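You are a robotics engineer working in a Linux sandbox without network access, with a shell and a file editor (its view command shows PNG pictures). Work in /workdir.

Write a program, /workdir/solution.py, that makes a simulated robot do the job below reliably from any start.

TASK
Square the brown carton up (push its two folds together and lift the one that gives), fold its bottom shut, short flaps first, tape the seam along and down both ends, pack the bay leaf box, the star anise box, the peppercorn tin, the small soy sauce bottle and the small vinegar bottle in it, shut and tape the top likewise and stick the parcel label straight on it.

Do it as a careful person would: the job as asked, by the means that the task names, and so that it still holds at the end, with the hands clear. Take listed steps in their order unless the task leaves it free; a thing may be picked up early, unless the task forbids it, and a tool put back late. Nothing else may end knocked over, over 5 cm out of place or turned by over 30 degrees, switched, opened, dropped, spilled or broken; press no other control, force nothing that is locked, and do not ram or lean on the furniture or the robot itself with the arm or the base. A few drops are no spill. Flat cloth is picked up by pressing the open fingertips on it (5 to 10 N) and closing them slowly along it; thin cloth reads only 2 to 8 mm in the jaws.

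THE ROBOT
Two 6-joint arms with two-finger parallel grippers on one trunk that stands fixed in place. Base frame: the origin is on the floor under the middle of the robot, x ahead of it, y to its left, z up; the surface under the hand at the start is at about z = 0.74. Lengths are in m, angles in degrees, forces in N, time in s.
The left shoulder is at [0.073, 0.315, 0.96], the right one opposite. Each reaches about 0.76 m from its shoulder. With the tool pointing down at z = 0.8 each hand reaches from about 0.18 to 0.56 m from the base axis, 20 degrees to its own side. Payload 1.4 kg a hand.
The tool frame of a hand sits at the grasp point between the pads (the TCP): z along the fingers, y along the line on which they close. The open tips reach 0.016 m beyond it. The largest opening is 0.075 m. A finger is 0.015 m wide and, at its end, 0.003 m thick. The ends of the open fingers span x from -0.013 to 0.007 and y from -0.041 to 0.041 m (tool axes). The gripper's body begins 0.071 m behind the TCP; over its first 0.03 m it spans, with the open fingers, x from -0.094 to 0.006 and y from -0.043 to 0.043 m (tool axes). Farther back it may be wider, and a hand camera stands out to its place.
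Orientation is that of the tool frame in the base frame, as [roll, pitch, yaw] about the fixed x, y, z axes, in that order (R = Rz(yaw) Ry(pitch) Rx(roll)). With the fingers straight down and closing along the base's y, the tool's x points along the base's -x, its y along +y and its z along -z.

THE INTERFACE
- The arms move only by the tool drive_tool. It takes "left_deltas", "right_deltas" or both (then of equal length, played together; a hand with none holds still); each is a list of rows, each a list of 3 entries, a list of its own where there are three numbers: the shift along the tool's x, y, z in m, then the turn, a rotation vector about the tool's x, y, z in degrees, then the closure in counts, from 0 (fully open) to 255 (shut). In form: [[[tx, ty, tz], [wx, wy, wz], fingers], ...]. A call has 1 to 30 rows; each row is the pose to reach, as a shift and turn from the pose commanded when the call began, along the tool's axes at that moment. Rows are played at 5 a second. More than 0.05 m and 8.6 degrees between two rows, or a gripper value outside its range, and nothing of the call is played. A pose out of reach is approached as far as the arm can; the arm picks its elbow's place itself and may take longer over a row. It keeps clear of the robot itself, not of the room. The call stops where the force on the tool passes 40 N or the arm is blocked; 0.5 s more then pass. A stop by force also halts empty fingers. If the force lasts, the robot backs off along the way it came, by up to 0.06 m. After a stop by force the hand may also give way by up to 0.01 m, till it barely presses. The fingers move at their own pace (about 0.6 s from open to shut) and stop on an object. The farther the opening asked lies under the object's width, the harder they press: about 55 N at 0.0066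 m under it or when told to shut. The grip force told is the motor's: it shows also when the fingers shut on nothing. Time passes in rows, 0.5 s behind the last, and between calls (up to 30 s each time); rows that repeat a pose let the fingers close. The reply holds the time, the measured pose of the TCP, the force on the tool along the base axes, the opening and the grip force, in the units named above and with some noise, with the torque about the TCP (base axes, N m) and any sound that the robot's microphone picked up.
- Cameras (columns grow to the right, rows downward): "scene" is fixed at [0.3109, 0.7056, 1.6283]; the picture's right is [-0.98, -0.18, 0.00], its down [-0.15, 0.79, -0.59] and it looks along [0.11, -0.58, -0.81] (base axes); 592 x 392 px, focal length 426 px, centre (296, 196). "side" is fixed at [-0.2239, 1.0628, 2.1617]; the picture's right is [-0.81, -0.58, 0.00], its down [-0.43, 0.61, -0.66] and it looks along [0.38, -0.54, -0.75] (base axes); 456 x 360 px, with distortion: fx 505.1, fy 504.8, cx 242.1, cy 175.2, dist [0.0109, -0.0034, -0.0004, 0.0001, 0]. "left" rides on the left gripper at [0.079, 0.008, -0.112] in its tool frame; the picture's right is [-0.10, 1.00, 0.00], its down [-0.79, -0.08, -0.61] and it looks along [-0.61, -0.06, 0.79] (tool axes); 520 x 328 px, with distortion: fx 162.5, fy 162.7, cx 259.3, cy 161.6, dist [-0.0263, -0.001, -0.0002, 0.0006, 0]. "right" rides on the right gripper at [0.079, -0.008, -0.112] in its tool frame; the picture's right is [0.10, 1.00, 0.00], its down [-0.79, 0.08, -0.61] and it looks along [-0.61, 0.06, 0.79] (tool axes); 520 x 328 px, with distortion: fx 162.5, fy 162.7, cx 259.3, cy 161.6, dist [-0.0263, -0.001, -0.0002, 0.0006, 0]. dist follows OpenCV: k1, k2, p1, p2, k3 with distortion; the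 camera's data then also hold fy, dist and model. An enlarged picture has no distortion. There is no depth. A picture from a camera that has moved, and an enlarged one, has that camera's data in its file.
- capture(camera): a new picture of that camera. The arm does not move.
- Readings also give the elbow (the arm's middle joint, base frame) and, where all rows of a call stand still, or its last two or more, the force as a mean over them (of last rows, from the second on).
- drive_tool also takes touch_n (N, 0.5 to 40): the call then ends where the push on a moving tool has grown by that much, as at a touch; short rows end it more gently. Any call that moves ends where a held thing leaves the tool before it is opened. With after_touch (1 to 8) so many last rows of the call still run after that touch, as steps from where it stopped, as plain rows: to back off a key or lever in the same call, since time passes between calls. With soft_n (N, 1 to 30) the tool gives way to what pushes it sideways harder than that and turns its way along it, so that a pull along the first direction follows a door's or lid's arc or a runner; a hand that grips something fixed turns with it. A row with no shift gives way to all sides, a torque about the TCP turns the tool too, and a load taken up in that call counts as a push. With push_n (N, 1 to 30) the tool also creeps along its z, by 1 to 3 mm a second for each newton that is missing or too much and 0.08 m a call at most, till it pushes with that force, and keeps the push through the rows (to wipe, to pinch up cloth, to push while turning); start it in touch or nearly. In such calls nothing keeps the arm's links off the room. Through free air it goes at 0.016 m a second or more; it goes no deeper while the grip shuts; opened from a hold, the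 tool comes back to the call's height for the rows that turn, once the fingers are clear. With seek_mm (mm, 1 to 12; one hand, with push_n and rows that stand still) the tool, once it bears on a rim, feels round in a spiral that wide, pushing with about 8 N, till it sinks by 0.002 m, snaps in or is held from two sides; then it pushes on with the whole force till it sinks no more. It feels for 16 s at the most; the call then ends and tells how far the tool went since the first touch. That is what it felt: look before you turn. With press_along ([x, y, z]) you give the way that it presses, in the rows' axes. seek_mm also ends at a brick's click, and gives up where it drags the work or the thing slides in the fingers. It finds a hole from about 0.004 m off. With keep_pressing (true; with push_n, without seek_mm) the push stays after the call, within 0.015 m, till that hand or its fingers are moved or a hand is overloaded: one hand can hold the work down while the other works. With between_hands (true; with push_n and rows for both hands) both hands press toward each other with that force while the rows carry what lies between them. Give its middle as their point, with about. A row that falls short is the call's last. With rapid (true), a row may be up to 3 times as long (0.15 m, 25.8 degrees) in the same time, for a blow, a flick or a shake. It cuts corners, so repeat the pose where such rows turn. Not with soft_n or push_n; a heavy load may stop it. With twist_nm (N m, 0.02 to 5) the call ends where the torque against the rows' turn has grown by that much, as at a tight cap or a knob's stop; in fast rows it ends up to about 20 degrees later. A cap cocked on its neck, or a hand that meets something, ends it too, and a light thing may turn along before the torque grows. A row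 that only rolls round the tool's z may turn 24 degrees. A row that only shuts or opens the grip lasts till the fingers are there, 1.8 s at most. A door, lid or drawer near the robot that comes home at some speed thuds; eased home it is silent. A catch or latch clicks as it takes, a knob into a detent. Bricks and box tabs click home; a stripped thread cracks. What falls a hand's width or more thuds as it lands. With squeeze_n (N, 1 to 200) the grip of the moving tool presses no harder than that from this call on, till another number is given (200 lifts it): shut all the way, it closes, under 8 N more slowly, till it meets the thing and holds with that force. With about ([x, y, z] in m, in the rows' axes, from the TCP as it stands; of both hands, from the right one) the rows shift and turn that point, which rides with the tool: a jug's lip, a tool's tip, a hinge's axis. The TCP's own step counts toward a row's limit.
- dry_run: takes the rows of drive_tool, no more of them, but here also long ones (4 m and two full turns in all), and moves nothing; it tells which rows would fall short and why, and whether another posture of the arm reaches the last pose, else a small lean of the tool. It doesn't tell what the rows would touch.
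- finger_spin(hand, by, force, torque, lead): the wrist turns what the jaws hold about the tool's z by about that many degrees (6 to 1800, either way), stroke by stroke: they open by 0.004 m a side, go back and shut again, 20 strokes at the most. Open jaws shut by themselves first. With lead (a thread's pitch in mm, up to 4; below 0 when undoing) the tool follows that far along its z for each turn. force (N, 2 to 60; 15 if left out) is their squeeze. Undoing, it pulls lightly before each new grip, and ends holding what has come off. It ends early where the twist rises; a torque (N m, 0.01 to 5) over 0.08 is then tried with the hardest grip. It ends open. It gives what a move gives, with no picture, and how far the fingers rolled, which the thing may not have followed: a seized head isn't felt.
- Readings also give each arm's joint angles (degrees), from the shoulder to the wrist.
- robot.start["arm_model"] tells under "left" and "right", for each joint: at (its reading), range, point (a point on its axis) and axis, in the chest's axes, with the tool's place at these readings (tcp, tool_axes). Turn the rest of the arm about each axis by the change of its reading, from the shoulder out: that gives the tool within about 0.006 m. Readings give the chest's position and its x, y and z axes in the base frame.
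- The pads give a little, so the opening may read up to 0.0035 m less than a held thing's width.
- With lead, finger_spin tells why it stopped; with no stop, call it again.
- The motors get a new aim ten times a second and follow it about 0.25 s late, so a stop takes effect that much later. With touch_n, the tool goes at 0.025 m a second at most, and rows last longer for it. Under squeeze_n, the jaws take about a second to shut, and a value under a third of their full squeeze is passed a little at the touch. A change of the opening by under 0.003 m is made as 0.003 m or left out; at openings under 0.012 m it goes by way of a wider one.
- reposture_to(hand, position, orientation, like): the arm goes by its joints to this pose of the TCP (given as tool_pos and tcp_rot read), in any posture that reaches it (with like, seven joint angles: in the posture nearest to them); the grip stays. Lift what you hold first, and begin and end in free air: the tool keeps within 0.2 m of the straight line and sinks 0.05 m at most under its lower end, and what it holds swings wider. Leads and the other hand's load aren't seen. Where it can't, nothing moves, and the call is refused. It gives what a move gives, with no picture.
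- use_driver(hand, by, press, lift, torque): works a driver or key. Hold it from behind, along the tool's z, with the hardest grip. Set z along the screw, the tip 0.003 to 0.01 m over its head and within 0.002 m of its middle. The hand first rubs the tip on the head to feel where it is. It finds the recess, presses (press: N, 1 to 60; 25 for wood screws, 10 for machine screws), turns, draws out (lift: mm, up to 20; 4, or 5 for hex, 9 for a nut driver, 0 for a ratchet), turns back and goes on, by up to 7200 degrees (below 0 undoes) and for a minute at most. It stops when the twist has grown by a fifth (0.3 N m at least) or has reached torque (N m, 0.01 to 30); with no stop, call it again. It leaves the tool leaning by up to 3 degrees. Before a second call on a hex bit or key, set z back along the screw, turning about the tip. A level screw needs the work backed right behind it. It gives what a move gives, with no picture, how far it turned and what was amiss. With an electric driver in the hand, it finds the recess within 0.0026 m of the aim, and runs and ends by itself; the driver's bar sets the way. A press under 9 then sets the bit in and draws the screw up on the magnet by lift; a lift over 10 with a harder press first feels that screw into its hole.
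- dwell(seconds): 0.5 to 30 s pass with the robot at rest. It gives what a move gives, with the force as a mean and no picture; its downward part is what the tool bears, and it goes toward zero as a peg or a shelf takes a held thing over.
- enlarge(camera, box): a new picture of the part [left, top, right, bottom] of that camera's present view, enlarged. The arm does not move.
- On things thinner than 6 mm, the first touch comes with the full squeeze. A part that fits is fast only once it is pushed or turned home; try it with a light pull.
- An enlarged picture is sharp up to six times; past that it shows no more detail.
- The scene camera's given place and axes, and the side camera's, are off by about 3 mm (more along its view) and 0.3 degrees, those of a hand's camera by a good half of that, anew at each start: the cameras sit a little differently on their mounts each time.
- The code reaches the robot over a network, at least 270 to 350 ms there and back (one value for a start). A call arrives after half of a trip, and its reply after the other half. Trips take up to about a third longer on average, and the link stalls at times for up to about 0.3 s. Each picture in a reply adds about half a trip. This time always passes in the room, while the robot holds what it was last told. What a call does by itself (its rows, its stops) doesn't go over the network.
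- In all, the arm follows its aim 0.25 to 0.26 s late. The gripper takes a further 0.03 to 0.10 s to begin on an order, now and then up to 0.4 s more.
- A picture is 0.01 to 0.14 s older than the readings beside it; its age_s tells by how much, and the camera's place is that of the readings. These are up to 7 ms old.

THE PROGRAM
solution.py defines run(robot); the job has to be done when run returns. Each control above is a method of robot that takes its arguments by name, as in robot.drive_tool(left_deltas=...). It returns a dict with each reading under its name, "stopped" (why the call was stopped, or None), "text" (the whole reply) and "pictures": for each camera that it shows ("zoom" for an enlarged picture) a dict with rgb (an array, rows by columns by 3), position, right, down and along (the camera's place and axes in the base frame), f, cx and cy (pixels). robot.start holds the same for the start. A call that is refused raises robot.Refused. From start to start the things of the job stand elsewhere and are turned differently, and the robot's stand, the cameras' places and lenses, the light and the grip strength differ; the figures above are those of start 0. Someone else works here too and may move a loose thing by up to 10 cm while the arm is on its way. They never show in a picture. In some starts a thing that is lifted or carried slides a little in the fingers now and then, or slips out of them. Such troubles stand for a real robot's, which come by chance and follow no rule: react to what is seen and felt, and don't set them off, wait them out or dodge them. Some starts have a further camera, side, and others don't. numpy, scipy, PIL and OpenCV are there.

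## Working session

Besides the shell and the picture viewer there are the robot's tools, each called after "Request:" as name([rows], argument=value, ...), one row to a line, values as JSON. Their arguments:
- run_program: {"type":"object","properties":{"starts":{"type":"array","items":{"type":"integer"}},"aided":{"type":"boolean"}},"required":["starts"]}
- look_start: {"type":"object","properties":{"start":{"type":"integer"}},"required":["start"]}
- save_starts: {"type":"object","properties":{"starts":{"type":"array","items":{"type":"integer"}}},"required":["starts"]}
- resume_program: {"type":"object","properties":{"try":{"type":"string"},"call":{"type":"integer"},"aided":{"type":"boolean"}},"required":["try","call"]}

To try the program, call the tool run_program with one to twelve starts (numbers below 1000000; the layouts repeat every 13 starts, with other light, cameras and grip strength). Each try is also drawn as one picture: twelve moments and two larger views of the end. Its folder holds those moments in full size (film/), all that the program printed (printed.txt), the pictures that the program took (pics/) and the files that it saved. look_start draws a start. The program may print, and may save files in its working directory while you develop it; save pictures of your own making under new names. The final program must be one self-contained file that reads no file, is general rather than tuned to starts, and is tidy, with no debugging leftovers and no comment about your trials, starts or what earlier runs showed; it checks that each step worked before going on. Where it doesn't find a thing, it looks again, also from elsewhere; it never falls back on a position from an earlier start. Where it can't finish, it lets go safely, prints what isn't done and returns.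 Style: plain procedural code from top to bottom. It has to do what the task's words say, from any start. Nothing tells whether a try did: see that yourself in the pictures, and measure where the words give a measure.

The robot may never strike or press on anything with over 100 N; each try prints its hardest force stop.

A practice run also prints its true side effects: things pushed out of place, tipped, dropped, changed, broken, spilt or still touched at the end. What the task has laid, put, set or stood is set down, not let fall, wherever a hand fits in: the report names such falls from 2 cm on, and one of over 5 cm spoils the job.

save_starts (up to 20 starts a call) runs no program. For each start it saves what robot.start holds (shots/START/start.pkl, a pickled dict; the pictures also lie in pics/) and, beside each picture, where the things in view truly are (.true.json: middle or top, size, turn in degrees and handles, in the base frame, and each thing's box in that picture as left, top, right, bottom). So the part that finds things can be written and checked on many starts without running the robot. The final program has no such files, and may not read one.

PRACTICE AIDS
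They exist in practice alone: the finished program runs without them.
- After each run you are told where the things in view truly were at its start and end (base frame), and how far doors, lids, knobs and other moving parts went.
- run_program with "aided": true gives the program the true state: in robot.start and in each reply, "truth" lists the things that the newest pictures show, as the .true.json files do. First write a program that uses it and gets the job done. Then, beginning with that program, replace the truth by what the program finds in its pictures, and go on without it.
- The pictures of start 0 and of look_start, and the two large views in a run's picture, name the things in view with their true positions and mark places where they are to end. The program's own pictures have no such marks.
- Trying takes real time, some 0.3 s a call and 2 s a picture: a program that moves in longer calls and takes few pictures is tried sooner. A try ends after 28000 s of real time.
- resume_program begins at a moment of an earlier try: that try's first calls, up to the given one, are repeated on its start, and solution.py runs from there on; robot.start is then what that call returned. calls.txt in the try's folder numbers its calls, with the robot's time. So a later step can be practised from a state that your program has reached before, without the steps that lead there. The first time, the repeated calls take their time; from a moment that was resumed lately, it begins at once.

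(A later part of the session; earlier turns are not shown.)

```bash
cd /workdir && wc -l new/*.py && cat new/g_sight.py
```

```text
   125 new/a_base.py
   179 new/b_arm.py
   230 new/c_move.py
   220 new/d_see.py
   249 new/e_things.py
    64 new/f_shapes.py
   152 new/g_room.py
   122 new/g_sight.py
    89 new/h_gun.py
   242 new/i_open.py
   191 new/j_flaps.py
   163 new/k_tape.py
   147 new/l_turn.py
   206 new/m_pack.py
   183 new/n_label.py
    75 new/z_run.py
  2637 total
# ---------------------------------------------------------------- finding the squared carton by its edges

def edge_maps(picture):
    """For a fine and a coarse search, and eight directions each: how much more of an edge there is at a pixel than round about."""
    if "edges" not in picture:
        logs = np.log(cv2.GaussianBlur(picture["rgb"].astype(np.float32), (0, 0), 0.9) + 10)
        shades = np.dstack([logs.mean(2), 1.5 * (logs[..., 0] - logs[..., 2])])
        gx, gy = (cv2.Sobel(shades, cv2.CV_32F, *order) / 8 for order in ((1, 0), (0, 1)))
        fine, coarse = [], []
        for angle in np.arange(8) * 22.5:
            over, along = (np.linalg.norm(float(cos(a)) * gx + float(sin(a)) * gy, axis=2) for a in (angle, angle + 90))
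            edge = np.maximum(over - 1.5 * along, 0)
            edge /= edge + 0.025
            wide = cv2.dilate(cv2.GaussianBlur(edge, (0, 0), 1), np.ones((7, 7), np.uint8))
            fine.append(cv2.GaussianBlur(edge, (0, 0), 1.3) - cv2.blur(edge, (31, 31)))
            coarse.append(cv2.GaussianBlur(wide, (0, 0), 1.5) - cv2.blur(wide, (41, 41)))
        picture["edges"] = np.vstack(fine), np.vstack(coarse)
    return picture["edges"]


def carton_edges(upper, lower):
    """Points on the carton's edges and the edges' directions there, in its own frame."""
    lines = [([a * ON_SIDE, b * END, -HALF[2]], [a * ON_SIDE, b * END, HALF[2]]) for a in (-1, 1) for b in (-1, 1)]
    if upper == SHUT:
        lines += [([x, -END, TOP], [x, END, TOP]) for x in (-TAPE / 2, TAPE / 2)]
    for name, (F, low, high) in panels(upper, lower).items():
        if "wall" not in name:
            angle = (lower if "below" in name else upper)[name.split()[0]]
            rim = apply(F, [[x, CARD / 2 if angle < 70 else CARD, z] for x, z in ((low[0], 0), (low[0], high[2]), (high[0], high[2]), (high[0], 0))])
            lines += (list(zip(rim, rim[1:])) if angle < 70 else []) + ([(rim[0], rim[3])] if angle > 30 else [])
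    rows = [np.r_[p, unit(np.subtract(b, a))] for a, b in lines for p in np.linspace(a, b, 2 * round(np.linalg.norm(np.subtract(b, a)) / 0.01) + 1)[1::2]]
    return np.array(rows)


def unhidden(points, eye, upper, lower):
    """Which points, in the carton's frame, none of its panels hides from an eye."""
    free, starts = np.ones(len(points), bool), points + 0.008 * unit(eye - points)
    for F, low, high in panels(upper, lower).values():
        a, b = apply(inv(F), starts) - CARD / 2 * Y, apply(inv(F), eye) - CARD / 2 * Y
        share = a[:, 1] / (a[:, 1] - b[1] + 1e-9)
        hit = (a + share[:, None] * (b - a))[:, ::2]
        free &= ~((share > 0) & (share < 1) & (hit > np.array(low)[::2] - 0.003).all(1) & (hit < np.array(high)[::2] + 0.003).all(1))
    return free


def edge_match(picture, edges, B, level):
    """For each of many poses of the carton, the sum of the edge map over its edges' points, and how many of them are in sight."""
    places = B[:, None, :3, 3] + edges[:, :3] @ B[:, :3, :3].transpose(0, 2, 1)
    uv, distance = project(picture, places)
    way = project(picture, places + 0.004 * edges[:, 3:] @ B[:, :3, :3].transpose(0, 2, 1))[0] - uv
    weight = (sample(picture["sight"], uv, cv2.INTER_NEAREST) > distance + 0.01) * np.minimum(np.linalg.norm(way, axis=-1) / 3, 1)
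    uv[..., 1] += np.round(np.arctan2(-way[..., 0], way[..., 1]) * 8 / math.pi) % 8 * len(picture["rgb"])
    return (weight * sample(edge_maps(picture)[level], uv)).sum(1), weight.sum(1)


def fit_carton(pictures, within, before, upper, lower):
    """The carton, shifted and turned on the table from where it was before, as it best fits the pictures; its walls' shear; and how clearly it shows."""
    edges, loose = carton_edges(upper, lower), upper == lower == OPEN

    def poses(numbers, sheared=True):
        shear = np.eye(3) + sheared * loose * (rot(UP, numbers[:, 3]) - np.eye(3)) * X
        return pose(before[:3, 3] + numbers[:, :3] * (X + Y), rot(UP, numbers[:, 2]) @ before[:3, :3] @ shear)

    def judge(near, level, every=1):
        back = inv(poses(near[None], False)[0])
        shown = [edges[unhidden(edges[:, :3], apply(back, picture["T"][:3, 3]), upper, lower)][::every] for picture in pictures]
        return lambda numbers: np.sum([edge_match(picture, own, poses(numbers), level) for picture, own in zip(pictures, shown) if len(own)], 0)

    tries = np.pad(lattice((-within, -within), (within, within), 0.007, np.arange(-32, 33, 4)), ((0, 0), (0, 1)))
    rough, results = judge(np.zeros(4), 1, 3), []
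    for start in [np.zeros(4)] + peaks(tries, np.concatenate([rough(part)[0] for part in np.array_split(tries, len(tries) // 2000)]), 4, 0.02):
        for level, spread in [(1, [0.005, 0.005, 3, 6])] * (1 + loose) + [(0, [0.003, 0.003, 1.5, 2.5])]:
            fine = judge(start, level)
            start = best_of(lambda numbers: fine(numbers)[0], start, spread, 4, 80)[0]
        results.append((*fine(start[None])[:, 0], start))
    total, count, best = max(results, key=lambda result: result[0])
    rival = max([other for other, _, numbers in results if np.linalg.norm((numbers - best)[:3] * [1, 1, 0.002]) > 0.02] + [0])
    D.setdefault("fits", []).append("%.2f/%.2f/%d" % (total / (count + 40), 1 - rival / max(total, 1e-6), count))  #dbg
    return poses(best[None], False)[0], loose * best[3], total / (count + 40) * (1 if rival < 0.87 * total else 0.5)


def expect(B, upper, lower):
    """Notes how the carton is about to lie, and that it may instead be found as it was."""
    S["other_ways"] = [(S["things"]["carton"], S["upper"], S["lower"])]
    S["things"]["carton"], S["upper"], S["lower"] = B, dict(upper), dict(lower)


def find_carton(free=HANDS):
    """Finds the squared carton anew, at need with the free hands looking from elsewhere; tells whether it has stayed where it was."""
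    before, pictures = S["things"]["carton"], []
    ways = [(before, S["upper"], S["lower"])] + S["other_ways"]
    for k, (radius, within) in enumerate(((0.22, 0.13), (0.32, 0.13), (0.36, 0.22))):
        stations = look_out(free if k == 2 else (), before[:3, 3])
        pictures = pictures * (k < 2) + glance(before[:3, 3], radius)
        fits = [(*fit_carton(pictures, within, *way), *way[1:]) for way in ways]
        B, shear, score, upper, lower = max(fits, key=lambda fit: fit[2] * (1.2 if fit is fits[0] else 1))
        carton_seen(pictures, B, fits)  #dbg
        if score > 0.13:
            S.update(shear=shear, upper=upper, lower=lower, other_ways=[])
            return has_stayed("carton", B, stations)
    raise Trouble("the carton is not to be seen as it should stand")


def stands():
    return S["things"]["carton"][2, 2] > 0.9


def bare_spots(pictures):
    """How many spots along the shut carton's seam and down its ends show no tape; it is redder than the card beside it."""
    B = S["things"]["carton"]
    spots = np.array([[0, y, TOP, *UP] for y in np.linspace(-0.1, 0.1, 11)] + [[0, s * END, TOP - z, *(s * Y)] for s in (-1, 1) for z in (0.012, 0.022, 0.032, 0.042)])
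    places = np.stack([apply(B, spots[:, :3] + x * X) for x in (-0.008, 0, 0.008, -0.047, -0.037, 0.037, 0.047)])
    best = np.full(len(spots), -9.0)
    for picture in pictures:
        logs = np.log(cv2.GaussianBlur(picture["rgb"].astype(np.float32), (0, 0), 1.2) + 5)
        red = sample(logs[..., 0] - logs[..., 1], project(picture, places)[0])
        seen = in_sight(picture, places).all(0) & ((unit(picture["T"][:3, 3] - places[0]) * (spots[:, 3:] @ B[:3, :3].T)).sum(1) > 0.25)
        best[seen] = np.maximum(best, red[:3].mean(0) - red[3:].mean(0))[seen]
    log("  tape", (np.maximum(best, -0.99) * 100).round().astype(int))  #dbg
    return ((best > -9) & (best < 0.05)).sum()
```

```bash
cd /workdir && cat new/a_base.py new/b_arm.py
```

```text
"""Squares up a carton, tapes its bottom, packs five goods in it, tapes its top and labels it."""
import contextlib
import itertools
import math
import re

import cv2
import numpy as np
from scipy.spatial.transform import Rotation as Rot

HANDS = ("left", "right")
SIDE = {"left": 1, "right": -1}
OTHER = {"left": "right", "right": "left"}
X, Y, UP = np.eye(3)
NONE = np.zeros(3)
TABLE = 0.74
S = {}


class Trouble(Exception):
    """A step that did not work."""


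class FellShort(Trouble):
    """A move that the robot did not take to its end."""


# ---------------------------------------------------------------- poses

def unit(v):
    v = np.asarray(v, float)
    return v / np.linalg.norm(v, axis=-1, keepdims=True)


def sin(degrees):
    return np.sin(np.radians(degrees))


def cos(degrees):
    return np.cos(np.radians(degrees))


def wrap(degrees, period=360):
    return (degrees + period / 2) % period - period / 2


def rot(axis, degrees):
    """The turn about a unit axis, for one angle or for many."""
    K = np.array([[0, -axis[2], axis[1]], [axis[2], 0, -axis[0]], [-axis[1], axis[0], 0]])
    a = np.radians(degrees)[..., None, None]
    return np.eye(3) + np.sin(a) * K + (1 - np.cos(a)) * (K @ K)


def pose(p=NONE, R=np.eye(3)):
    p = np.asarray(p, float)
    T = np.zeros(np.broadcast_shapes(p.shape[:-1], R.shape[:-2]) + (4, 4))
    T[..., :3, :3], T[..., :3, 3], T[..., 3, 3] = R, p, 1
    return T


def inv(T):
    return pose(-T[:3, :3].T @ T[:3, 3], T[:3, :3].T)


def apply(T, p):
    return np.asarray(p, float) @ T[:3, :3].T + T[:3, 3]


def moved(T, shift):
    return pose(T[..., :3, 3] + shift, T[..., :3, :3])


def backed(T, distance):
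    return T @ pose([0, 0, -distance])


def rotvec(R):
    return np.degrees(Rot.from_matrix(R).as_rotvec())


def nudge(six):
    """The pose of a small shift (m) and turn (radians)."""
    return pose(six[:3], Rot.from_rotvec(six[3:]).as_matrix())


def aim(along, closing):
    """Tool axes for fingers that point along one direction and close along another."""
    z = unit(along)
    y = unit(np.asarray(closing, float) - z * np.dot(closing, z))
    return np.column_stack([np.cross(y, z), y, z])


def leaning(heading, tilt, roll=0.0):
    """Tool axes for fingers that lean from straight down toward a heading; with no roll they close across it."""
    return rot(UP, heading) @ rot(Y, -tilt) @ np.diag([-1.0, 1, -1]) @ rot(UP, roll)


def placed(x, y, z, yaw):
    return pose([x, y, z], rot(UP, yaw))


def yaw_of(T):
    return math.degrees(math.atan2(T[1, 0], T[0, 0]))


def blend(A, B, s):
    w = Rot.from_matrix(A[:3, :3].T @ B[:3, :3]).as_rotvec()
    return pose(A[:3, 3] + s * (B[:3, 3] - A[:3, 3]), A[:3, :3] @ Rot.from_rotvec(w * s).as_matrix())


def apart(A, B):
    """The distance and the angle between two poses."""
    return np.linalg.norm(B[:3, 3] - A[:3, 3]), np.linalg.norm(rotvec(A[:3, :3].T @ B[:3, :3]))


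def close(A, B, distance, angle):
    return np.less(apart(A, B), (distance, angle)).all()


def line(A, B, step=0.03, turn=7.0):
    distance, angle = apart(A, B)
    n = max(1, math.ceil(distance / step), math.ceil(angle / turn))
    return [blend(A, B, (i + 1) / n) for i in range(n)]


# ---------------------------------------------------------------- the arms and the room they need

JOINTS = [0, 1, 3, 4, 5, 6]
STIFFNESS = np.array([80.0, 80, 80, 10, 10, 10])
TIP = np.array([-0.003, 0.0, 0.016])
WRIST = np.array([-0.044, 0.0, -0.1663])
UPPER, FORE, KNEE, NECK = 0.264, 0.245, 0.06, 0.0741
READ, ARM = {}, {}


def load_arms(start):
    """READ holds the arms as their motors tell them, ARM as they truly are once they have been measured."""
    chest = pose(start["chest position"], np.array(start["chest axes"], float).T)
    for hand in HANDS:
        model = start["arm_model"][hand]
        low, high = np.array(model["range"], float)[JOINTS].T
        READ[hand] = dict(
            side=SIDE[hand], at=np.array(model["at"], float)[JOINTS], low=low, high=high, off=np.zeros(6), seat=pose(),
            point=apply(chest, np.array(model["point"])[JOINTS]), axis=unit(np.array(model["axis"])[JOINTS]) @ chest[:3, :3].T,
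            tool=chest @ pose(model["tcp"], Rot.from_matrix(np.array(model["tool_axes"], float).T).as_matrix()))
        ARM[hand] = dict(READ[hand], mount=pose())


def forward(arm, q):
    """Tool poses, joint points and joint axes for one set of joint angles or for many."""
    turns = np.asarray(q, float) + arm["off"] - arm["at"]
    T, points, axes = arm["seat"] + np.zeros(turns.shape[:-1] + (4, 4)), [], []
    for j, (point, axis) in enumerate(zip(arm["point"], arm["axis"])):
        points.append(T[..., :3, :3] @ point + T[..., :3, 3])
        axes.append(T[..., :3, :3] @ axis)
        R = rot(axis, turns[..., j])
        T = T @ pose(point - R @ point, R)
    return T @ arm["tool"], np.stack(points, -2), np.stack(axes, -2)


def postures(arm, T):
    """Joint angles, their distance from the joints' ends and balls that fill the links, for many tool poses."""
    T = inv(arm["seat"]) @ T
    R, foot = T[:, :3, :3], np.r_[arm["point"][0, :2], arm["point"][1, 2]]
    wrist = T[:, :3, 3] + R @ WRIST
    h = np.arctan2(wrist[:, 1] - foot[1], wrist[:, 0] - foot[0])
    out, across = np.column_stack([np.cos(h), np.sin(h), 0 * h]), np.column_stack([-np.sin(h), np.cos(h), 0 * h])
    yaw = np.arcsin(np.clip((R[:, :, 2] * across).sum(1), -1, 1))
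    pitch = np.arctan2(-R[:, 2, 2], (R[:, :, 2] * out).sum(1))

    def slope(angle):
        return out * np.sin(angle)[:, None] + UP * np.cos(angle)[:, None]

    top, shoulder = slope(pitch), foot + 0.02 * out
    roll = np.arctan2((R[:, :, 1] * top).sum(1), -(R[:, :, 0] * top).sum(1))
    joint4 = wrist - NECK * slope(pitch + math.pi / 2)
    r, z, fore = ((joint4 - shoulder) * out).sum(1), joint4[:, 2] - foot[2], math.hypot(FORE, KNEE)
    bend = np.arccos(np.clip((r ** 2 + z ** 2 - UPPER ** 2 - fore ** 2) / (2 * UPPER * fore), -1, 1))
    lean = np.arctan2(r, z) - np.arctan2(fore * np.sin(bend), UPPER + fore * np.cos(bend))
    third, side = bend + math.atan2(KNEE, FORE), arm["side"]
    q = np.degrees(np.column_stack([-side * h, lean, third, pitch - lean - third + math.pi / 2, math.pi / 2 + side * yaw, -side * roll])) - arm["off"]
    room = np.minimum(np.minimum(q - arm["low"], arm["high"] - q).min(1), q[:, 2] - 30)
    elbow = shoulder + UPPER * slope(lean)
    knee = elbow + KNEE * slope(lean + third - math.pi / 2)
    links = [wrist + 0.045 * top, wrist + 0.065 * top, joint4 + 0.012 * across, joint4 - 0.012 * across, (joint4 + wrist) / 2 + 0.02 * top, elbow]
    links += [joint4 + s * (knee - joint4) for s in np.linspace(0.15, 1, 6)] + [elbow + s * (shoulder - elbow) for s in (0.22, 0.44)]
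    return q, room, apply(arm["seat"], np.stack(links, 1))


LINK_RADII = np.array([0.036, 0.036, 0.04, 0.04, 0.033, 0.055] + [0.037] * 6 + [0.048] * 2)
LINK_BERTHS = LINK_RADII + np.array([0.005] * 5 + [0.03] + [0.005] * 4 + [0.01, 0.025, 0.015, 0.005])  # what the robot keeps between its arms


def inverse(arm, T):
    return postures(arm, T[None])[0][0]


def beads(a, b, radius, end_radius=None, n=None):
    """A row of balls (x, y, z, radius) from one point to another."""
    n = n or max(2, math.ceil(np.linalg.norm(np.subtract(b, a)) / max(radius, 0.012)) + 1)
    return np.column_stack([np.linspace(a, b, n), np.linspace(radius, end_radius or radius, n)])


def hand_balls(opening):
    """Balls that fill the gripper and its camera, in the tool frame."""
    parts = []
    for side in (-1, 1):
        y = side * opening / 2
        parts.append(beads([0.003, y + side * 0.002, 0.014], [-0.005, y + side * 0.013, -0.062], 0.002, 0.012, 7))
        parts.append(beads([-0.009, y + side * 0.002, 0.014], [-0.076, y + side * 0.013, -0.062], 0.002, 0.012, 8))
        parts.append(beads([-0.016, y + side * 0.007, -0.02], [-0.04, y + side * 0.013, -0.062], 0.007, 0.012, 3))
    parts += [beads([x, -0.031, -0.086], [x, 0.031, -0.086], 0.016, n=4) for x in (-0.008, -0.044, -0.080)]
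    parts += [beads([-0.044, 0, -0.115], [-0.044, 0, -0.17], 0.033), beads([0.0, 0, -0.125], [0.06, 0, -0.12], 0.008, n=5), [[0.085, 0, -0.119, 0.021]]]
    return np.vstack(parts)


def carried(T, balls):
    return np.column_stack([apply(T, balls[:, :3]), balls[:, 3:]])


def outline(hand, T):
    """A few big balls round a hand and its arm, for the other hand to keep off."""
    own = np.array([[-0.006, 0, -0.002, 0.018], [-0.02, 0, -0.035, 0.032], [-0.044, 0, -0.08, 0.06], [-0.044, 0, -0.14, 0.038],
                    [0.03, 0, -0.122, 0.02], [0.085, 0, -0.119, 0.022]])
    links = postures(ARM[hand], T[None])[2][0]
    return np.vstack([carried(T, own), np.column_stack([links, LINK_BERTHS]), beads(ARM[hand]["point"][0], (links[-1] + ARM[hand]["point"][0]) / 2, 0.052, n=2)])


def block(T, low, high):
    """A box between two corners in frame T, as the inverse of its middle's pose and its half sizes."""
    low, high = np.asarray(low, float), np.asarray(high, float)
    return inv(T @ pose((low + high) / 2)).astype(np.float32), (np.abs(high - low) / 2).astype(np.float32)


TRUNK = [block(pose(), [-0.15, -0.45, 0.8], [0.163, 0.45, 0.915]), block(pose(), [-0.12, -0.05, 0.9], [-0.012, 0.05, 1.8])]


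def gaps(points, blocks):
    """Distances from points to the nearest block, below zero inside it."""
    flat = points.reshape(-1, 3).T.astype(np.float32)
    least = np.ones(flat.shape[1], np.float32)
    for back, half in blocks:
        d = np.abs(back[:3, :3] @ flat + back[:3, 3:]) - half[:, None]
        least = np.minimum(least, np.sqrt((np.maximum(d, 0) ** 2).sum(0)) + np.minimum(d.max(0), 0))
    return least.reshape(points.shape[:-1])


def ease(hand, T, blocks, balls=(), opening=0.0, load=None, spare=0.02, touch=0.022):
    """How freely an arm takes each of many tool poses: 1 with room to spare, 0 at a joint's end or a touch.

    The fingertips may come as near as they like, by the measure of touch; load holds balls for what is in the hand."""
    q, room, links = postures(ARM[hand], T)
    score = np.minimum(np.minimum(room / 14, 0.55 + room / 90), 1)
    fit = np.flatnonzero(score > -0.5)
    own = hand_balls(opening)
    radii = own[:, 3] - np.clip(touch - 0.25 * np.hypot(own[:, 0] - TIP[0], own[:, 2] - TIP[2]), 0, 1)
    if load is not None:
        own, radii = np.vstack([own, load]), np.r_[radii, load[:, 3]]
    middles = np.concatenate([T[fit, None, :3, 3] + own[:, :3] @ T[fit, :3, :3].transpose(0, 2, 1), links[fit]], 1)
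    clear = (gaps(middles, list(blocks) + TRUNK) - np.r_[radii, LINK_RADII]).min(1)
    for ball in balls:
        clear = np.minimum(clear, (np.linalg.norm(middles - ball[:3], axis=2) - np.r_[own[:, 3] + 0.005, LINK_BERTHS]).min(1) - ball[3])
    score[fit] = np.minimum(score[fit], clear / spare)
    return score


def passage(hand, A, B, blocks, balls, opening, load):
    """Tool poses from A to B along a curve of joint angles that keeps clear of everything, and the least room on the way."""
    arm = ARM[hand]
    qa, qb = inverse(arm, A), inverse(arm, B)

    def curves(bends, n):
        s = np.linspace(0, 1, n)[None, :, None]
        return qa + s * (qb - qa) + sum(np.sin((k + 1) * math.pi * s) * bends[:, None, k] for k in range(3))

    def judge(bends, n):
        q = curves(bends, n)
        T = forward(arm, q)[0]
        score = ease(hand, T.reshape(-1, 4, 4), blocks, balls, opening, load, 0.04, 0.0).reshape(len(bends), n)
        P = T[..., :3, 3]
        want = np.minimum(1, np.minimum(*[np.maximum(score[:, [i]], 0) + np.linalg.norm(P - P[:, [i]], axis=2) / 0.07 for i in (0, -1)]))
        lack = np.maximum(want - score, 0)
        steps = np.linalg.norm(np.diff(P, axis=1), axis=2) + np.linalg.norm(np.diff(q, axis=1), axis=2) / 500
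        return 72 * (lack ** 2).mean(1) + 3 * lack.max(1) + n * (steps ** 2).sum(1), lack.max(1), score[:, 1:-1].min(1)

    dice, best = np.random.default_rng(0), np.zeros((3, 6))
    cost, lack, room = (v[0] for v in judge(best[None], 96))
    for turn in range(24):
        if lack < min(0.05 * (turn + 1), 0.45):
            break
        spread = np.outer([1, 0.4, 0.15], [14, 18, 22, 25, 20, 20]) * 0.75 ** (turn % 8)
        bends = best + spread * dice.normal(size=(48, 3, 6)) * dice.uniform(0.2, 1.3, (48, 1, 1))
        bends = bends[np.argsort(judge(bends, 24)[0])[:4]]
        costs, lacks, rooms = judge(bends, 96)
        k = costs.argmin()
        if costs[k] < cost:
            best, cost, lack, room = bends[k], costs[k], lacks[k], rooms[k]
    T = forward(arm, curves(best[None], 200)[0])[0]
    turns = Rot.from_matrix(T[1:, :3, :3] @ T[:-1, :3, :3].transpose(0, 2, 1)).magnitude()
    way = np.r_[0, np.cumsum(np.maximum(np.linalg.norm(np.diff(T[:, :3, 3], axis=0), axis=1) / 0.035, turns / 0.125))]
    s = np.linspace(0, 1, math.ceil(way[-1]) + 3)[1:-1]
    return list(T[np.searchsorted(way, way[-1] * (s - 0.06 * np.sin(2 * math.pi * s)))]) + [B], room
```

```bash
cd /workdir && cat new/c_move.py new/z_run.py
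```

```text
# ---------------------------------------------------------------- moving

WIDE = 0.075
MOST_LAG = (0.1, 18.0)  # a tool that stays farther behind its command counts as blocked


def begin(robot):
    load_arms(robot.start)
    S.update(robot=robot, reply=robot.start, things={}, opening=dict.fromkeys(HANDS, WIDE), trim=dict.fromkeys(HANDS, NONE))
    S.update(held=dict.fromkeys(HANDS), load=dict.fromkeys(HANDS), adrift={}, other_ways=[])
    S.update(sent={hand: read_pose(hand) for hand in HANDS}, told={hand: read_pose(hand) for hand in HANDS})


def read_pose(hand):
    reply = S["reply"]
    return pose(reply[hand + "_tool_pos"], Rot.from_euler("xyz", reply[hand + "_tcp_rot"], degrees=True).as_matrix())


def truly(hand, T):
    return forward(ARM[hand], inverse(READ[hand], T))[0]


def as_read(hand, T):
    """The pose to ask for so that the tool, with the weight it bears, truly comes to T; kept within the joints' ends."""
    arm, held = READ[hand], S["held"][hand]
    if held and held["name"] == "gun":
        T = pushing(hand, T, GUN_WEIGHT * UP, np.cross(T[:3, :3] @ apply(inv(held["grip"]), GUN_MIDDLE), GUN_WEIGHT * UP))
    q = inverse(ARM[hand], T)
    return forward(arm, np.clip(q, np.maximum(arm["low"] + 1.5, [-999, -999, 19, -999, -999, -999]), arm["high"] - 1.5))[0]


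def here(hand):
    return truly(hand, read_pose(hand))


def told(hand):
    return S["told"][hand]


def tip_of(hand):
    return apply(here(hand), TIP)


def width(hand):
    return S["reply"][hand + "_grip_width"]


def tip_at(place, R, point=TIP):
    return pose(place - R @ point, R)


def hold(hand, name, grip, balls):
    """Notes that a hand has taken a thing from its place; the grip and the balls that fill the thing are in its own frame."""
    S["held"][hand], S["load"][hand] = dict(name=name, grip=grip, place=S["things"].pop(name), width=width(hand)), carried(inv(grip), balls)


def empty(hand):
    S["held"][hand] = S["load"][hand] = None


def start_afresh(hands):
    for hand in hands:
        S["sent"][hand], S["told"][hand], S["adrift"][hand] = read_pose(hand), here(hand), 0


def anchor(hand):
    """After a stop or a row that fell short the robot's command is not quite the one noted here; a move by the joints makes them one."""
    T = S["sent"][hand]
    S["adrift"].pop(hand, None)
    with contextlib.suppress(S["robot"].Refused):
        S["reply"] = S["robot"].reposture_to(hand=hand, position=T[:3, 3].tolist(), orientation=Rot.from_matrix(T[:3, :3]).as_euler("xyz", degrees=True).tolist(),
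                                             like=list(S["reply"][hand + "_joint angles"]))


def note_shortfalls(paths):
    """Adds up by how much the hands' commands have stayed behind the ends of these paths; returns the hands for which that is too much."""
    for hand, rows, by in re.findall(r"(left|right) hand out of reach.*?: row ([\d, ]+).*short by ([\d.]+) m", S["reply"]["text"]):
        rows = [int(row) for row in re.findall(r"\d+", rows)]
        S["adrift"].setdefault(hand, 0)
        if hand in paths and rows[-1] >= len(paths[hand]):
            S["adrift"][hand] += float(by) + apart(paths[hand][min(rows[0], len(paths[hand])) - 1], paths[hand][-1])[0]
    return [hand for hand in paths if S["adrift"].get(hand, 0) > 0.02]


def play(paths, **options):
    """Plays lists of tool poses, one list for each hand that moves; a stop on the way is trouble."""
    fine = {hand: [S["sent"][hand]] for hand in paths}
    for i in range(max(len(path) for path in paths.values())):
        legs = {hand: (fine[hand][-1], as_read(hand, path[min(i, len(path) - 1)])) for hand, path in paths.items()}
        n = max(len(line(A, B, 0.045, 8.0)) for A, B in legs.values())
        for hand, (A, B) in legs.items():
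            fine[hand] += [blend(A, B, (k + 1) / n) for k in range(n)]
    for first in range(1, len(fine[hand]), 30):
        rows = {}
        for hand, path in fine.items():
            closure = round(255 * (1 - S["opening"][hand] / WIDE))
            deltas = [inv(path[first - 1]) @ T for T in path[first:first + 30]]
            rows[hand + "_deltas"] = [[D[:3, 3].tolist(), rotvec(D[:3, :3]).tolist(), closure] for D in deltas]
            S["sent"][hand] = path[first:first + 30][-1]
        S["reply"] = S["robot"].drive_tool(**rows, **options)
        after_call(paths)  #dbg
        if S["reply"]["stopped"]:
            start_afresh(HANDS)
            raise Trouble(f"the arm {S['reply']['stopped']}")
        short = note_shortfalls({hand: path[first:first + 30] for hand, path in fine.items()})
        if short:
            S["told"].update({hand: truly(hand, S["sent"][hand]) for hand in paths})
            start_afresh(short)
            raise FellShort("a pose was out of reach")
    S["told"].update({hand: path[-1] for hand, path in paths.items()})


def route(hand, goals, step=0.03, turn=7.0):
    return [T for A, B in zip([told(hand)] + list(goals), goals) for T in line(A, B, step, turn)]


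def go(hand, *goals, step=0.03, turn=7.0):
    play({hand: route(hand, goals, step, turn)})


def together(goals, step=0.025, turn=7.0):
    play({hand: route(hand, way, step, turn) for hand, way in goals.items()})


def settle(hand, T, tries=2):
    """Makes up for the joints' friction until the tool rests at T."""
    for _ in range(tries):
        now, C = here(hand), told(hand)
        if np.linalg.norm(apply(T, TIP) - apply(now, TIP)) < 0.002:
            break
        go(hand, moved(C, apply(T, TIP) - apply(now, TIP)))


def jaws(hand, opening, **options):
    S["opening"][hand] = opening
    play({hand: [told(hand)] * 2}, **options)


def wait(seconds):
    S["reply"] = S["robot"].dwell(seconds=seconds)


def other_arm(hand):
    """Balls round the other arm and what it holds."""
    other = OTHER[hand]
    balls = outline(other, here(other))
    return balls if S["load"][other] is None else np.vstack([balls, carried(here(other), S["load"][other])])


def way_out(hand, T, blocks):
    """Of some straight ways that lead a hand from T out of the work, the one with the most room."""
    ways = [line(T, moved(backed(T, back), up * UP + aside), 0.012) for back, up in ((0.07, 0), (0.05, 0.05), (0, 0.09))
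            for aside in (NONE, 0.03 * X, -0.03 * X, 0.03 * Y, -0.03 * Y)]
    scores = [ease(hand, np.array(way), blocks, other_arm(hand), width(hand), S["load"][hand], 0.04, 0.0) for way in ways]
    return ways[np.argmax([score.mean() + score.min() for score in scores])]


def way_to(hand, T, blocks, opening=None):
    """A clear path for a hand; where the work is too near for one curve, it begins or ends with a straight stretch."""
    opening = S["opening"][hand] if opening is None else opening
    if hand in S["adrift"]:
        anchor(hand)
    ways = []
    for leave, arrive in ((0, 0), (1, 0), (0, 1), (1, 1)):
        head = [told(hand)] + (way_out(hand, told(hand), blocks)[1::2] if leave else [])
        tail = (way_out(hand, T, blocks)[1::2][::-1] if arrive else []) + [T]
        path, room = passage(hand, head[-1], tail[0], blocks, other_arm(hand), max(opening, width(hand)), S["load"][hand])
        for way in (head[1:], tail[:-1]):
            room = min([room, *ease(hand, np.array(way), blocks, other_arm(hand), width(hand), S["load"][hand], 0.04, 0.0)]) if way else room
        ways.append((room, head[1:] + path + tail[1:]))
        if room > 0.25:
            break
    room, path = max(ways, key=lambda way: way[0])
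    if room < 0.2: log("  travel", hand, "room", round(room, 2), len(ways))  #dbg
    S["opening"][hand], S["trim"][hand] = opening, NONE
    return path


def travel(hand, T, blocks, opening=None):
    """Takes a hand to T along a clear path; where the robot cuts that short, it plans anew from there."""
    for tries_left in (2, 1, 0):
        try:
            play({hand: way_to(hand, T, blocks, opening)})
            break
        except FellShort:
            log("  fell short", hand, mm(apart(here(hand), T)[0]))  #dbg
            if not tries_left:
                raise
    if hand in S["adrift"] or not close(here(hand), T, 0.012, 2.2):
        anchor(hand)
        log("  anchored", hand, np.round(apart(here(hand), T), 3))  #dbg


def pushing(hand, T, force=NONE, moment=NONE):
    """The pose to ask for so that the soft joints hold the tool at T while it gives this force and moment."""
    q = inverse(ARM[hand], T)
    _, points, axes = forward(ARM[hand], q)
    torque = np.cross(axes, T[:3, 3] - points) @ force + axes @ moment
    return forward(ARM[hand], q + np.degrees(torque / STIFFNESS))[0]


def effort(T, force=NONE, moment=NONE, free=NONE, point=TIP):
    """What a hand is to do: be at T and push; along free, the work decides where its point comes to rest."""
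    return T, force, moment, free, point


def servo(efforts, step=0.008):
    """One step of pushing, for one hand or both; learns from where they come to rest and returns by how much they miss."""
    goals, misses = {}, {}
    for hand, (T, force, moment, _, _) in efforts.items():
        goal = moved(pushing(hand, T, force, moment), S["trim"][hand])
        near = blend(T, here(hand), min(1, 0.015 / (apart(T, here(hand))[0] + 1e-6)))
        goals[hand] = [blend(near, goal, 1 / max(1, *np.divide(apart(near, goal), MOST_LAG)))]
    together(goals, step, 5.0)
    for hand, (T, _, _, free, point) in efforts.items():
        misses[hand] = miss = apply(here(hand), point) - apply(T, point)
        S["trim"][hand] = np.clip(S["trim"][hand] - 0.7 * (miss - free * (miss @ free)), -0.035, 0.035)
    return misses


def rest_pose(hand):
    return pose([0.27, SIDE[hand] * 0.33, 1.0], leaning(0, 22))


def rest(*hands):
    for hand in hands:
        if apart(told(hand), rest_pose(hand))[0] > 0.01:
            travel(hand, rest_pose(hand), room())


# ---------------------------------------------------------------- the job

STEPS = [
    ("look at the table", survey),
    ("lay the tape gun ready", park_gun),
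    ("square the carton up", square_up),
    ("stand the carton on its top flaps", stand_on_flaps),
    ("fold its bottom flaps", lambda: fold_flaps(ON_FLAPS)),
    ("tape its bottom", tape_seam),
    ("turn it over", turn_over),
    ("pack the goods", pack),
    ("fold its top flaps", lambda: fold_flaps(ON_BOTTOM)),
    ("tape its top", tape_seam),
    ("move it off the tape gun's place", shift_carton),
    ("lay the label on it", put_label),
    ("press the label on", press_label),
    ("put the tape gun back", return_gun),
]


def note_loss(hand):
    """Where a hand has lost what it held, that is to be sought below it; what has fallen into the open carton is packed."""
    held = S["held"][hand]
    if held and abs(width(hand) - held["width"]) > 0.006:
        empty(hand)
        T = here(hand) @ inv(held["grip"])
        inside = held["name"] in GOODS and (np.abs(apply(inv(S["things"]["carton"]), T[:3, 3]))[:2] < HALF[:2]).all()
        if not inside:
            S["things"][held["name"]] = placed(*T[:2, 3], held["place"][2, 3], yaw_of(T))


def let_go():
    """Ends all pushing, takes the hands out of the work and puts back what they still hold."""
    wait(1)
    for hand in HANDS:
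        note_loss(hand)
    for hand in sorted(HANDS, key=lambda hand: S["held"][hand] is not None):
        with contextlib.suppress(Trouble, S["robot"].Refused):
            go(hand, here(hand))
            if not S["held"][hand]:
                empty(hand)
                jaws(hand, min(width(hand) + 0.012, WIDE))
            if apart(here(hand), rest_pose(hand))[0] > 0.03:
                play({hand: way_out(hand, told(hand), room())})
            if S["held"][hand]:
                (lay_gun if hand == "right" else stand_good)(S["held"][hand]["place"])
            rest(hand)


def attempt(what, step):
    """Tries a step a few times, each time from how things are found to be; tells whether it was done."""
    for tries in range(4):
        try:
            if tries and S.get("upper"):
                find_carton()
            step()
            return True
        except (Trouble, S["robot"].Refused) as trouble:
            print(f"Could not {what}: {trouble}.")
            if failed(trouble, tries): return False  #dbg
            if "edges" in S:
                let_go()
    return False


def run(robot):
    begin(robot)
    for n, (what, step) in enumerate(STEPS):
        if skip(n):  #dbg
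            continue  #dbg
        if not attempt(what, step):
            print("Not done: " + "; ".join(what for what, _ in STEPS[n:]) + ".")
            return
        checkpoint(n)  #dbg
    print("The carton is packed, taped and labelled.")
```

```bash
cd /workdir && tail -45 runs/107_start81/log.txt | cut -c1-260; ls runs/107_start81 | head -60; ls runs/107_start81/pics | tail -20
```

```text
roll [53 64] 49 5 at [-3 49 66] trim [5 7 0] heard: rip
roll [70 64] 40 5 at [-3 67 66] trim [8 9 0] heard: rip
roll [85 66] 40 3.5 at [2 87 65] trim [7 8 0] heard: rip
roll [93 66] 40 3.5 at [2 94 66] trim [5 7 0]
roll [101 66] 40 3.5 at [1 103 66] trim [5 6 0]
roll [109 66] 40 3.5 at [0 109 66] trim [5 6 0]
roll [118 69] 40 0 at [3 122 69] trim [3 3 0]
roll [146 66] 40 0 at [1 146 66] trim [2 2 0]
roll [146 42] 40 0 at [4 148 47] trim [-1 0 -4]
roll [134 42] 40 0 at [-4 132 34] trim [2 1 2]
roll [126 42] 40 2.5 at [0 128 42] trim [2 0 2]
roll [128 42] 40 5.5 at [-1 125 42] trim [3 0 1] heard: rip
roll [125 32] 40 5.5 at [1 125 40] trim [2 0 -4]
roll [125 23] 40 5.5 at [1 126 25] trim [2 0 -5] heard: rip
roll [126 14] 40 5.5 at [0 126 15] trim [2 0 -6] heard: rip
roll [126 5] 40 5.5 at [1 126 5] trim [1 0 -6] heard: snap, rip
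roll [126 -4] 40 5.5 at [1 126 -4] trim [1 0 -6]
roll [126 -4] 48 4.5 at [0 125 -11] trim [1 0 -2] heard: rip
roll [126 -4] 56 4.5 at [7 127 2] trim [-4 0 -6] heard: snap
roll [126 -4] 64 4.5 at [13 129 11] trim [-13 0 -16]
roll [146 -4] 50 0 at [-15 147 -23] trim [-3 -1 -3]
carton [472 -86] moved [2 -2] 1 0.30/0.35/410 0.15/0.24/436 miss [0 -4] 0
tape [20 20 23 25 23 23 24 23 23 23 23 17 17 15 16 24 23 22 22]
CHECK 9 tape its top t=1564.2 cpu=152 10:06 303MB
place [0.44 0.04] 90 score 0.67
nip room [np.float64(0.74), np.float64(0.84)]
carton [470 -83] moved [-2 3] 0 0.32/0.37/392 miss [-2 -1] -0
nip [383 17 824] 8 [-26 19 1] [26 -8 15]
nip [378 23 824] 8 [-28 8 4] [28 -2 3]
nip [372 28 824] 8 [-28 1 3] [28 0 1]
nip [367 34 824] 8 [-26 -2 3] [28 0 2]
nip [362 40 824] 8 [-26 -3 3] [30 0 3]
nip [362 40 824] 3 [-15 -8 -5] [25 -1 0]
nip [362 40 824] 0 [-7 -7 -10] [23 -2 -3]
nip [362 40 824] 0 [-1 -4 -1] [-9 4 -17]
carton [535 64] moved [95 24] 38 0.09/0.26/396 miss [45 82] 88 UNCLEAR
carton [536 64] moved [96 24] 38 0.09/0.24/712 miss [45 81] 88 UNCLEAR
carton [482 -45] moved [42 -85] 32 0.08/0.22/272 miss [-9 -28] 18 UNCLEAR
FAILED the carton is not to be seen as it should stand ['Traceback (most recent call last):', ' step()', ' File "solution.py", line 2455, in shift_carton', ' ~~~~~~~~~~~^^', ' raise Trouble("the carton is not to be seen as it should stand")']
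last: ['left_joint angles: [45.8, 23.7, 0.0, 90.7, 38.0, 94.2, 36.5]', 'right_joint angles: [21.7, -1.5, 0.0, 133.8, 25.3, 94.0, 77.4]', "right joints allow a turn about the tool's z of: [30.0, -210.0]"]
carton [536 64] moved [96 24] 38 0.08/0.28/395 miss [45 81] 88 UNCLEAR
carton [537 64] moved [97 24] 38 0.09/0.27/710 miss [46 81] 88 UNCLEAR
carton [481 -46] moved [41 -86] 32 0.07/0.18/268 miss [-10 -29] 18 UNCLEAR
FAILED the carton is not to be seen as it should stand ['Traceback (most recent call last):', ' find_carton()', ' File "solution.py", line 1320, in find_carton']
last: ['left_joint angles: [46.1, 23.9, 0.0, 90.1, 38.5, 94.3, 36.7]', 'right_joint angles: [21.5, -1.1, 0.0, 133.2, 25.8, 93.7, 77.4]', "right joints allow a turn about the tool's z of: [30.0, -210.0]"]
calls.txt
ck0.pkl
ck1.pkl
ck2.pkl
ck3.pkl
ck4.pkl
ck5.pkl
ck6.pkl
ck7.pkl
ck8.pkl
ck9.pkl
film
film.png
log.txt
m0.jpg
m1.jpg
m2.jpg
m3.jpg
pics
printed.txt
rec01.pkl
rec02.pkl
rec03.pkl
rec04.pkl
rec05.pkl
rec06.pkl
rec07.pkl
solution.py
895_zoom.json
895_zoom.png
896_zoom.json
896_zoom.png
897_left.json
897_left.png
898_right.json
898_right.png
901_zoom.json
901_zoom.png
902_zoom.json
902_zoom.png
903_left.json
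903_left.png
904_right.json
904_right.png
905_zoom.json
905_zoom.png
906_zoom.json
906_zoom.png
```

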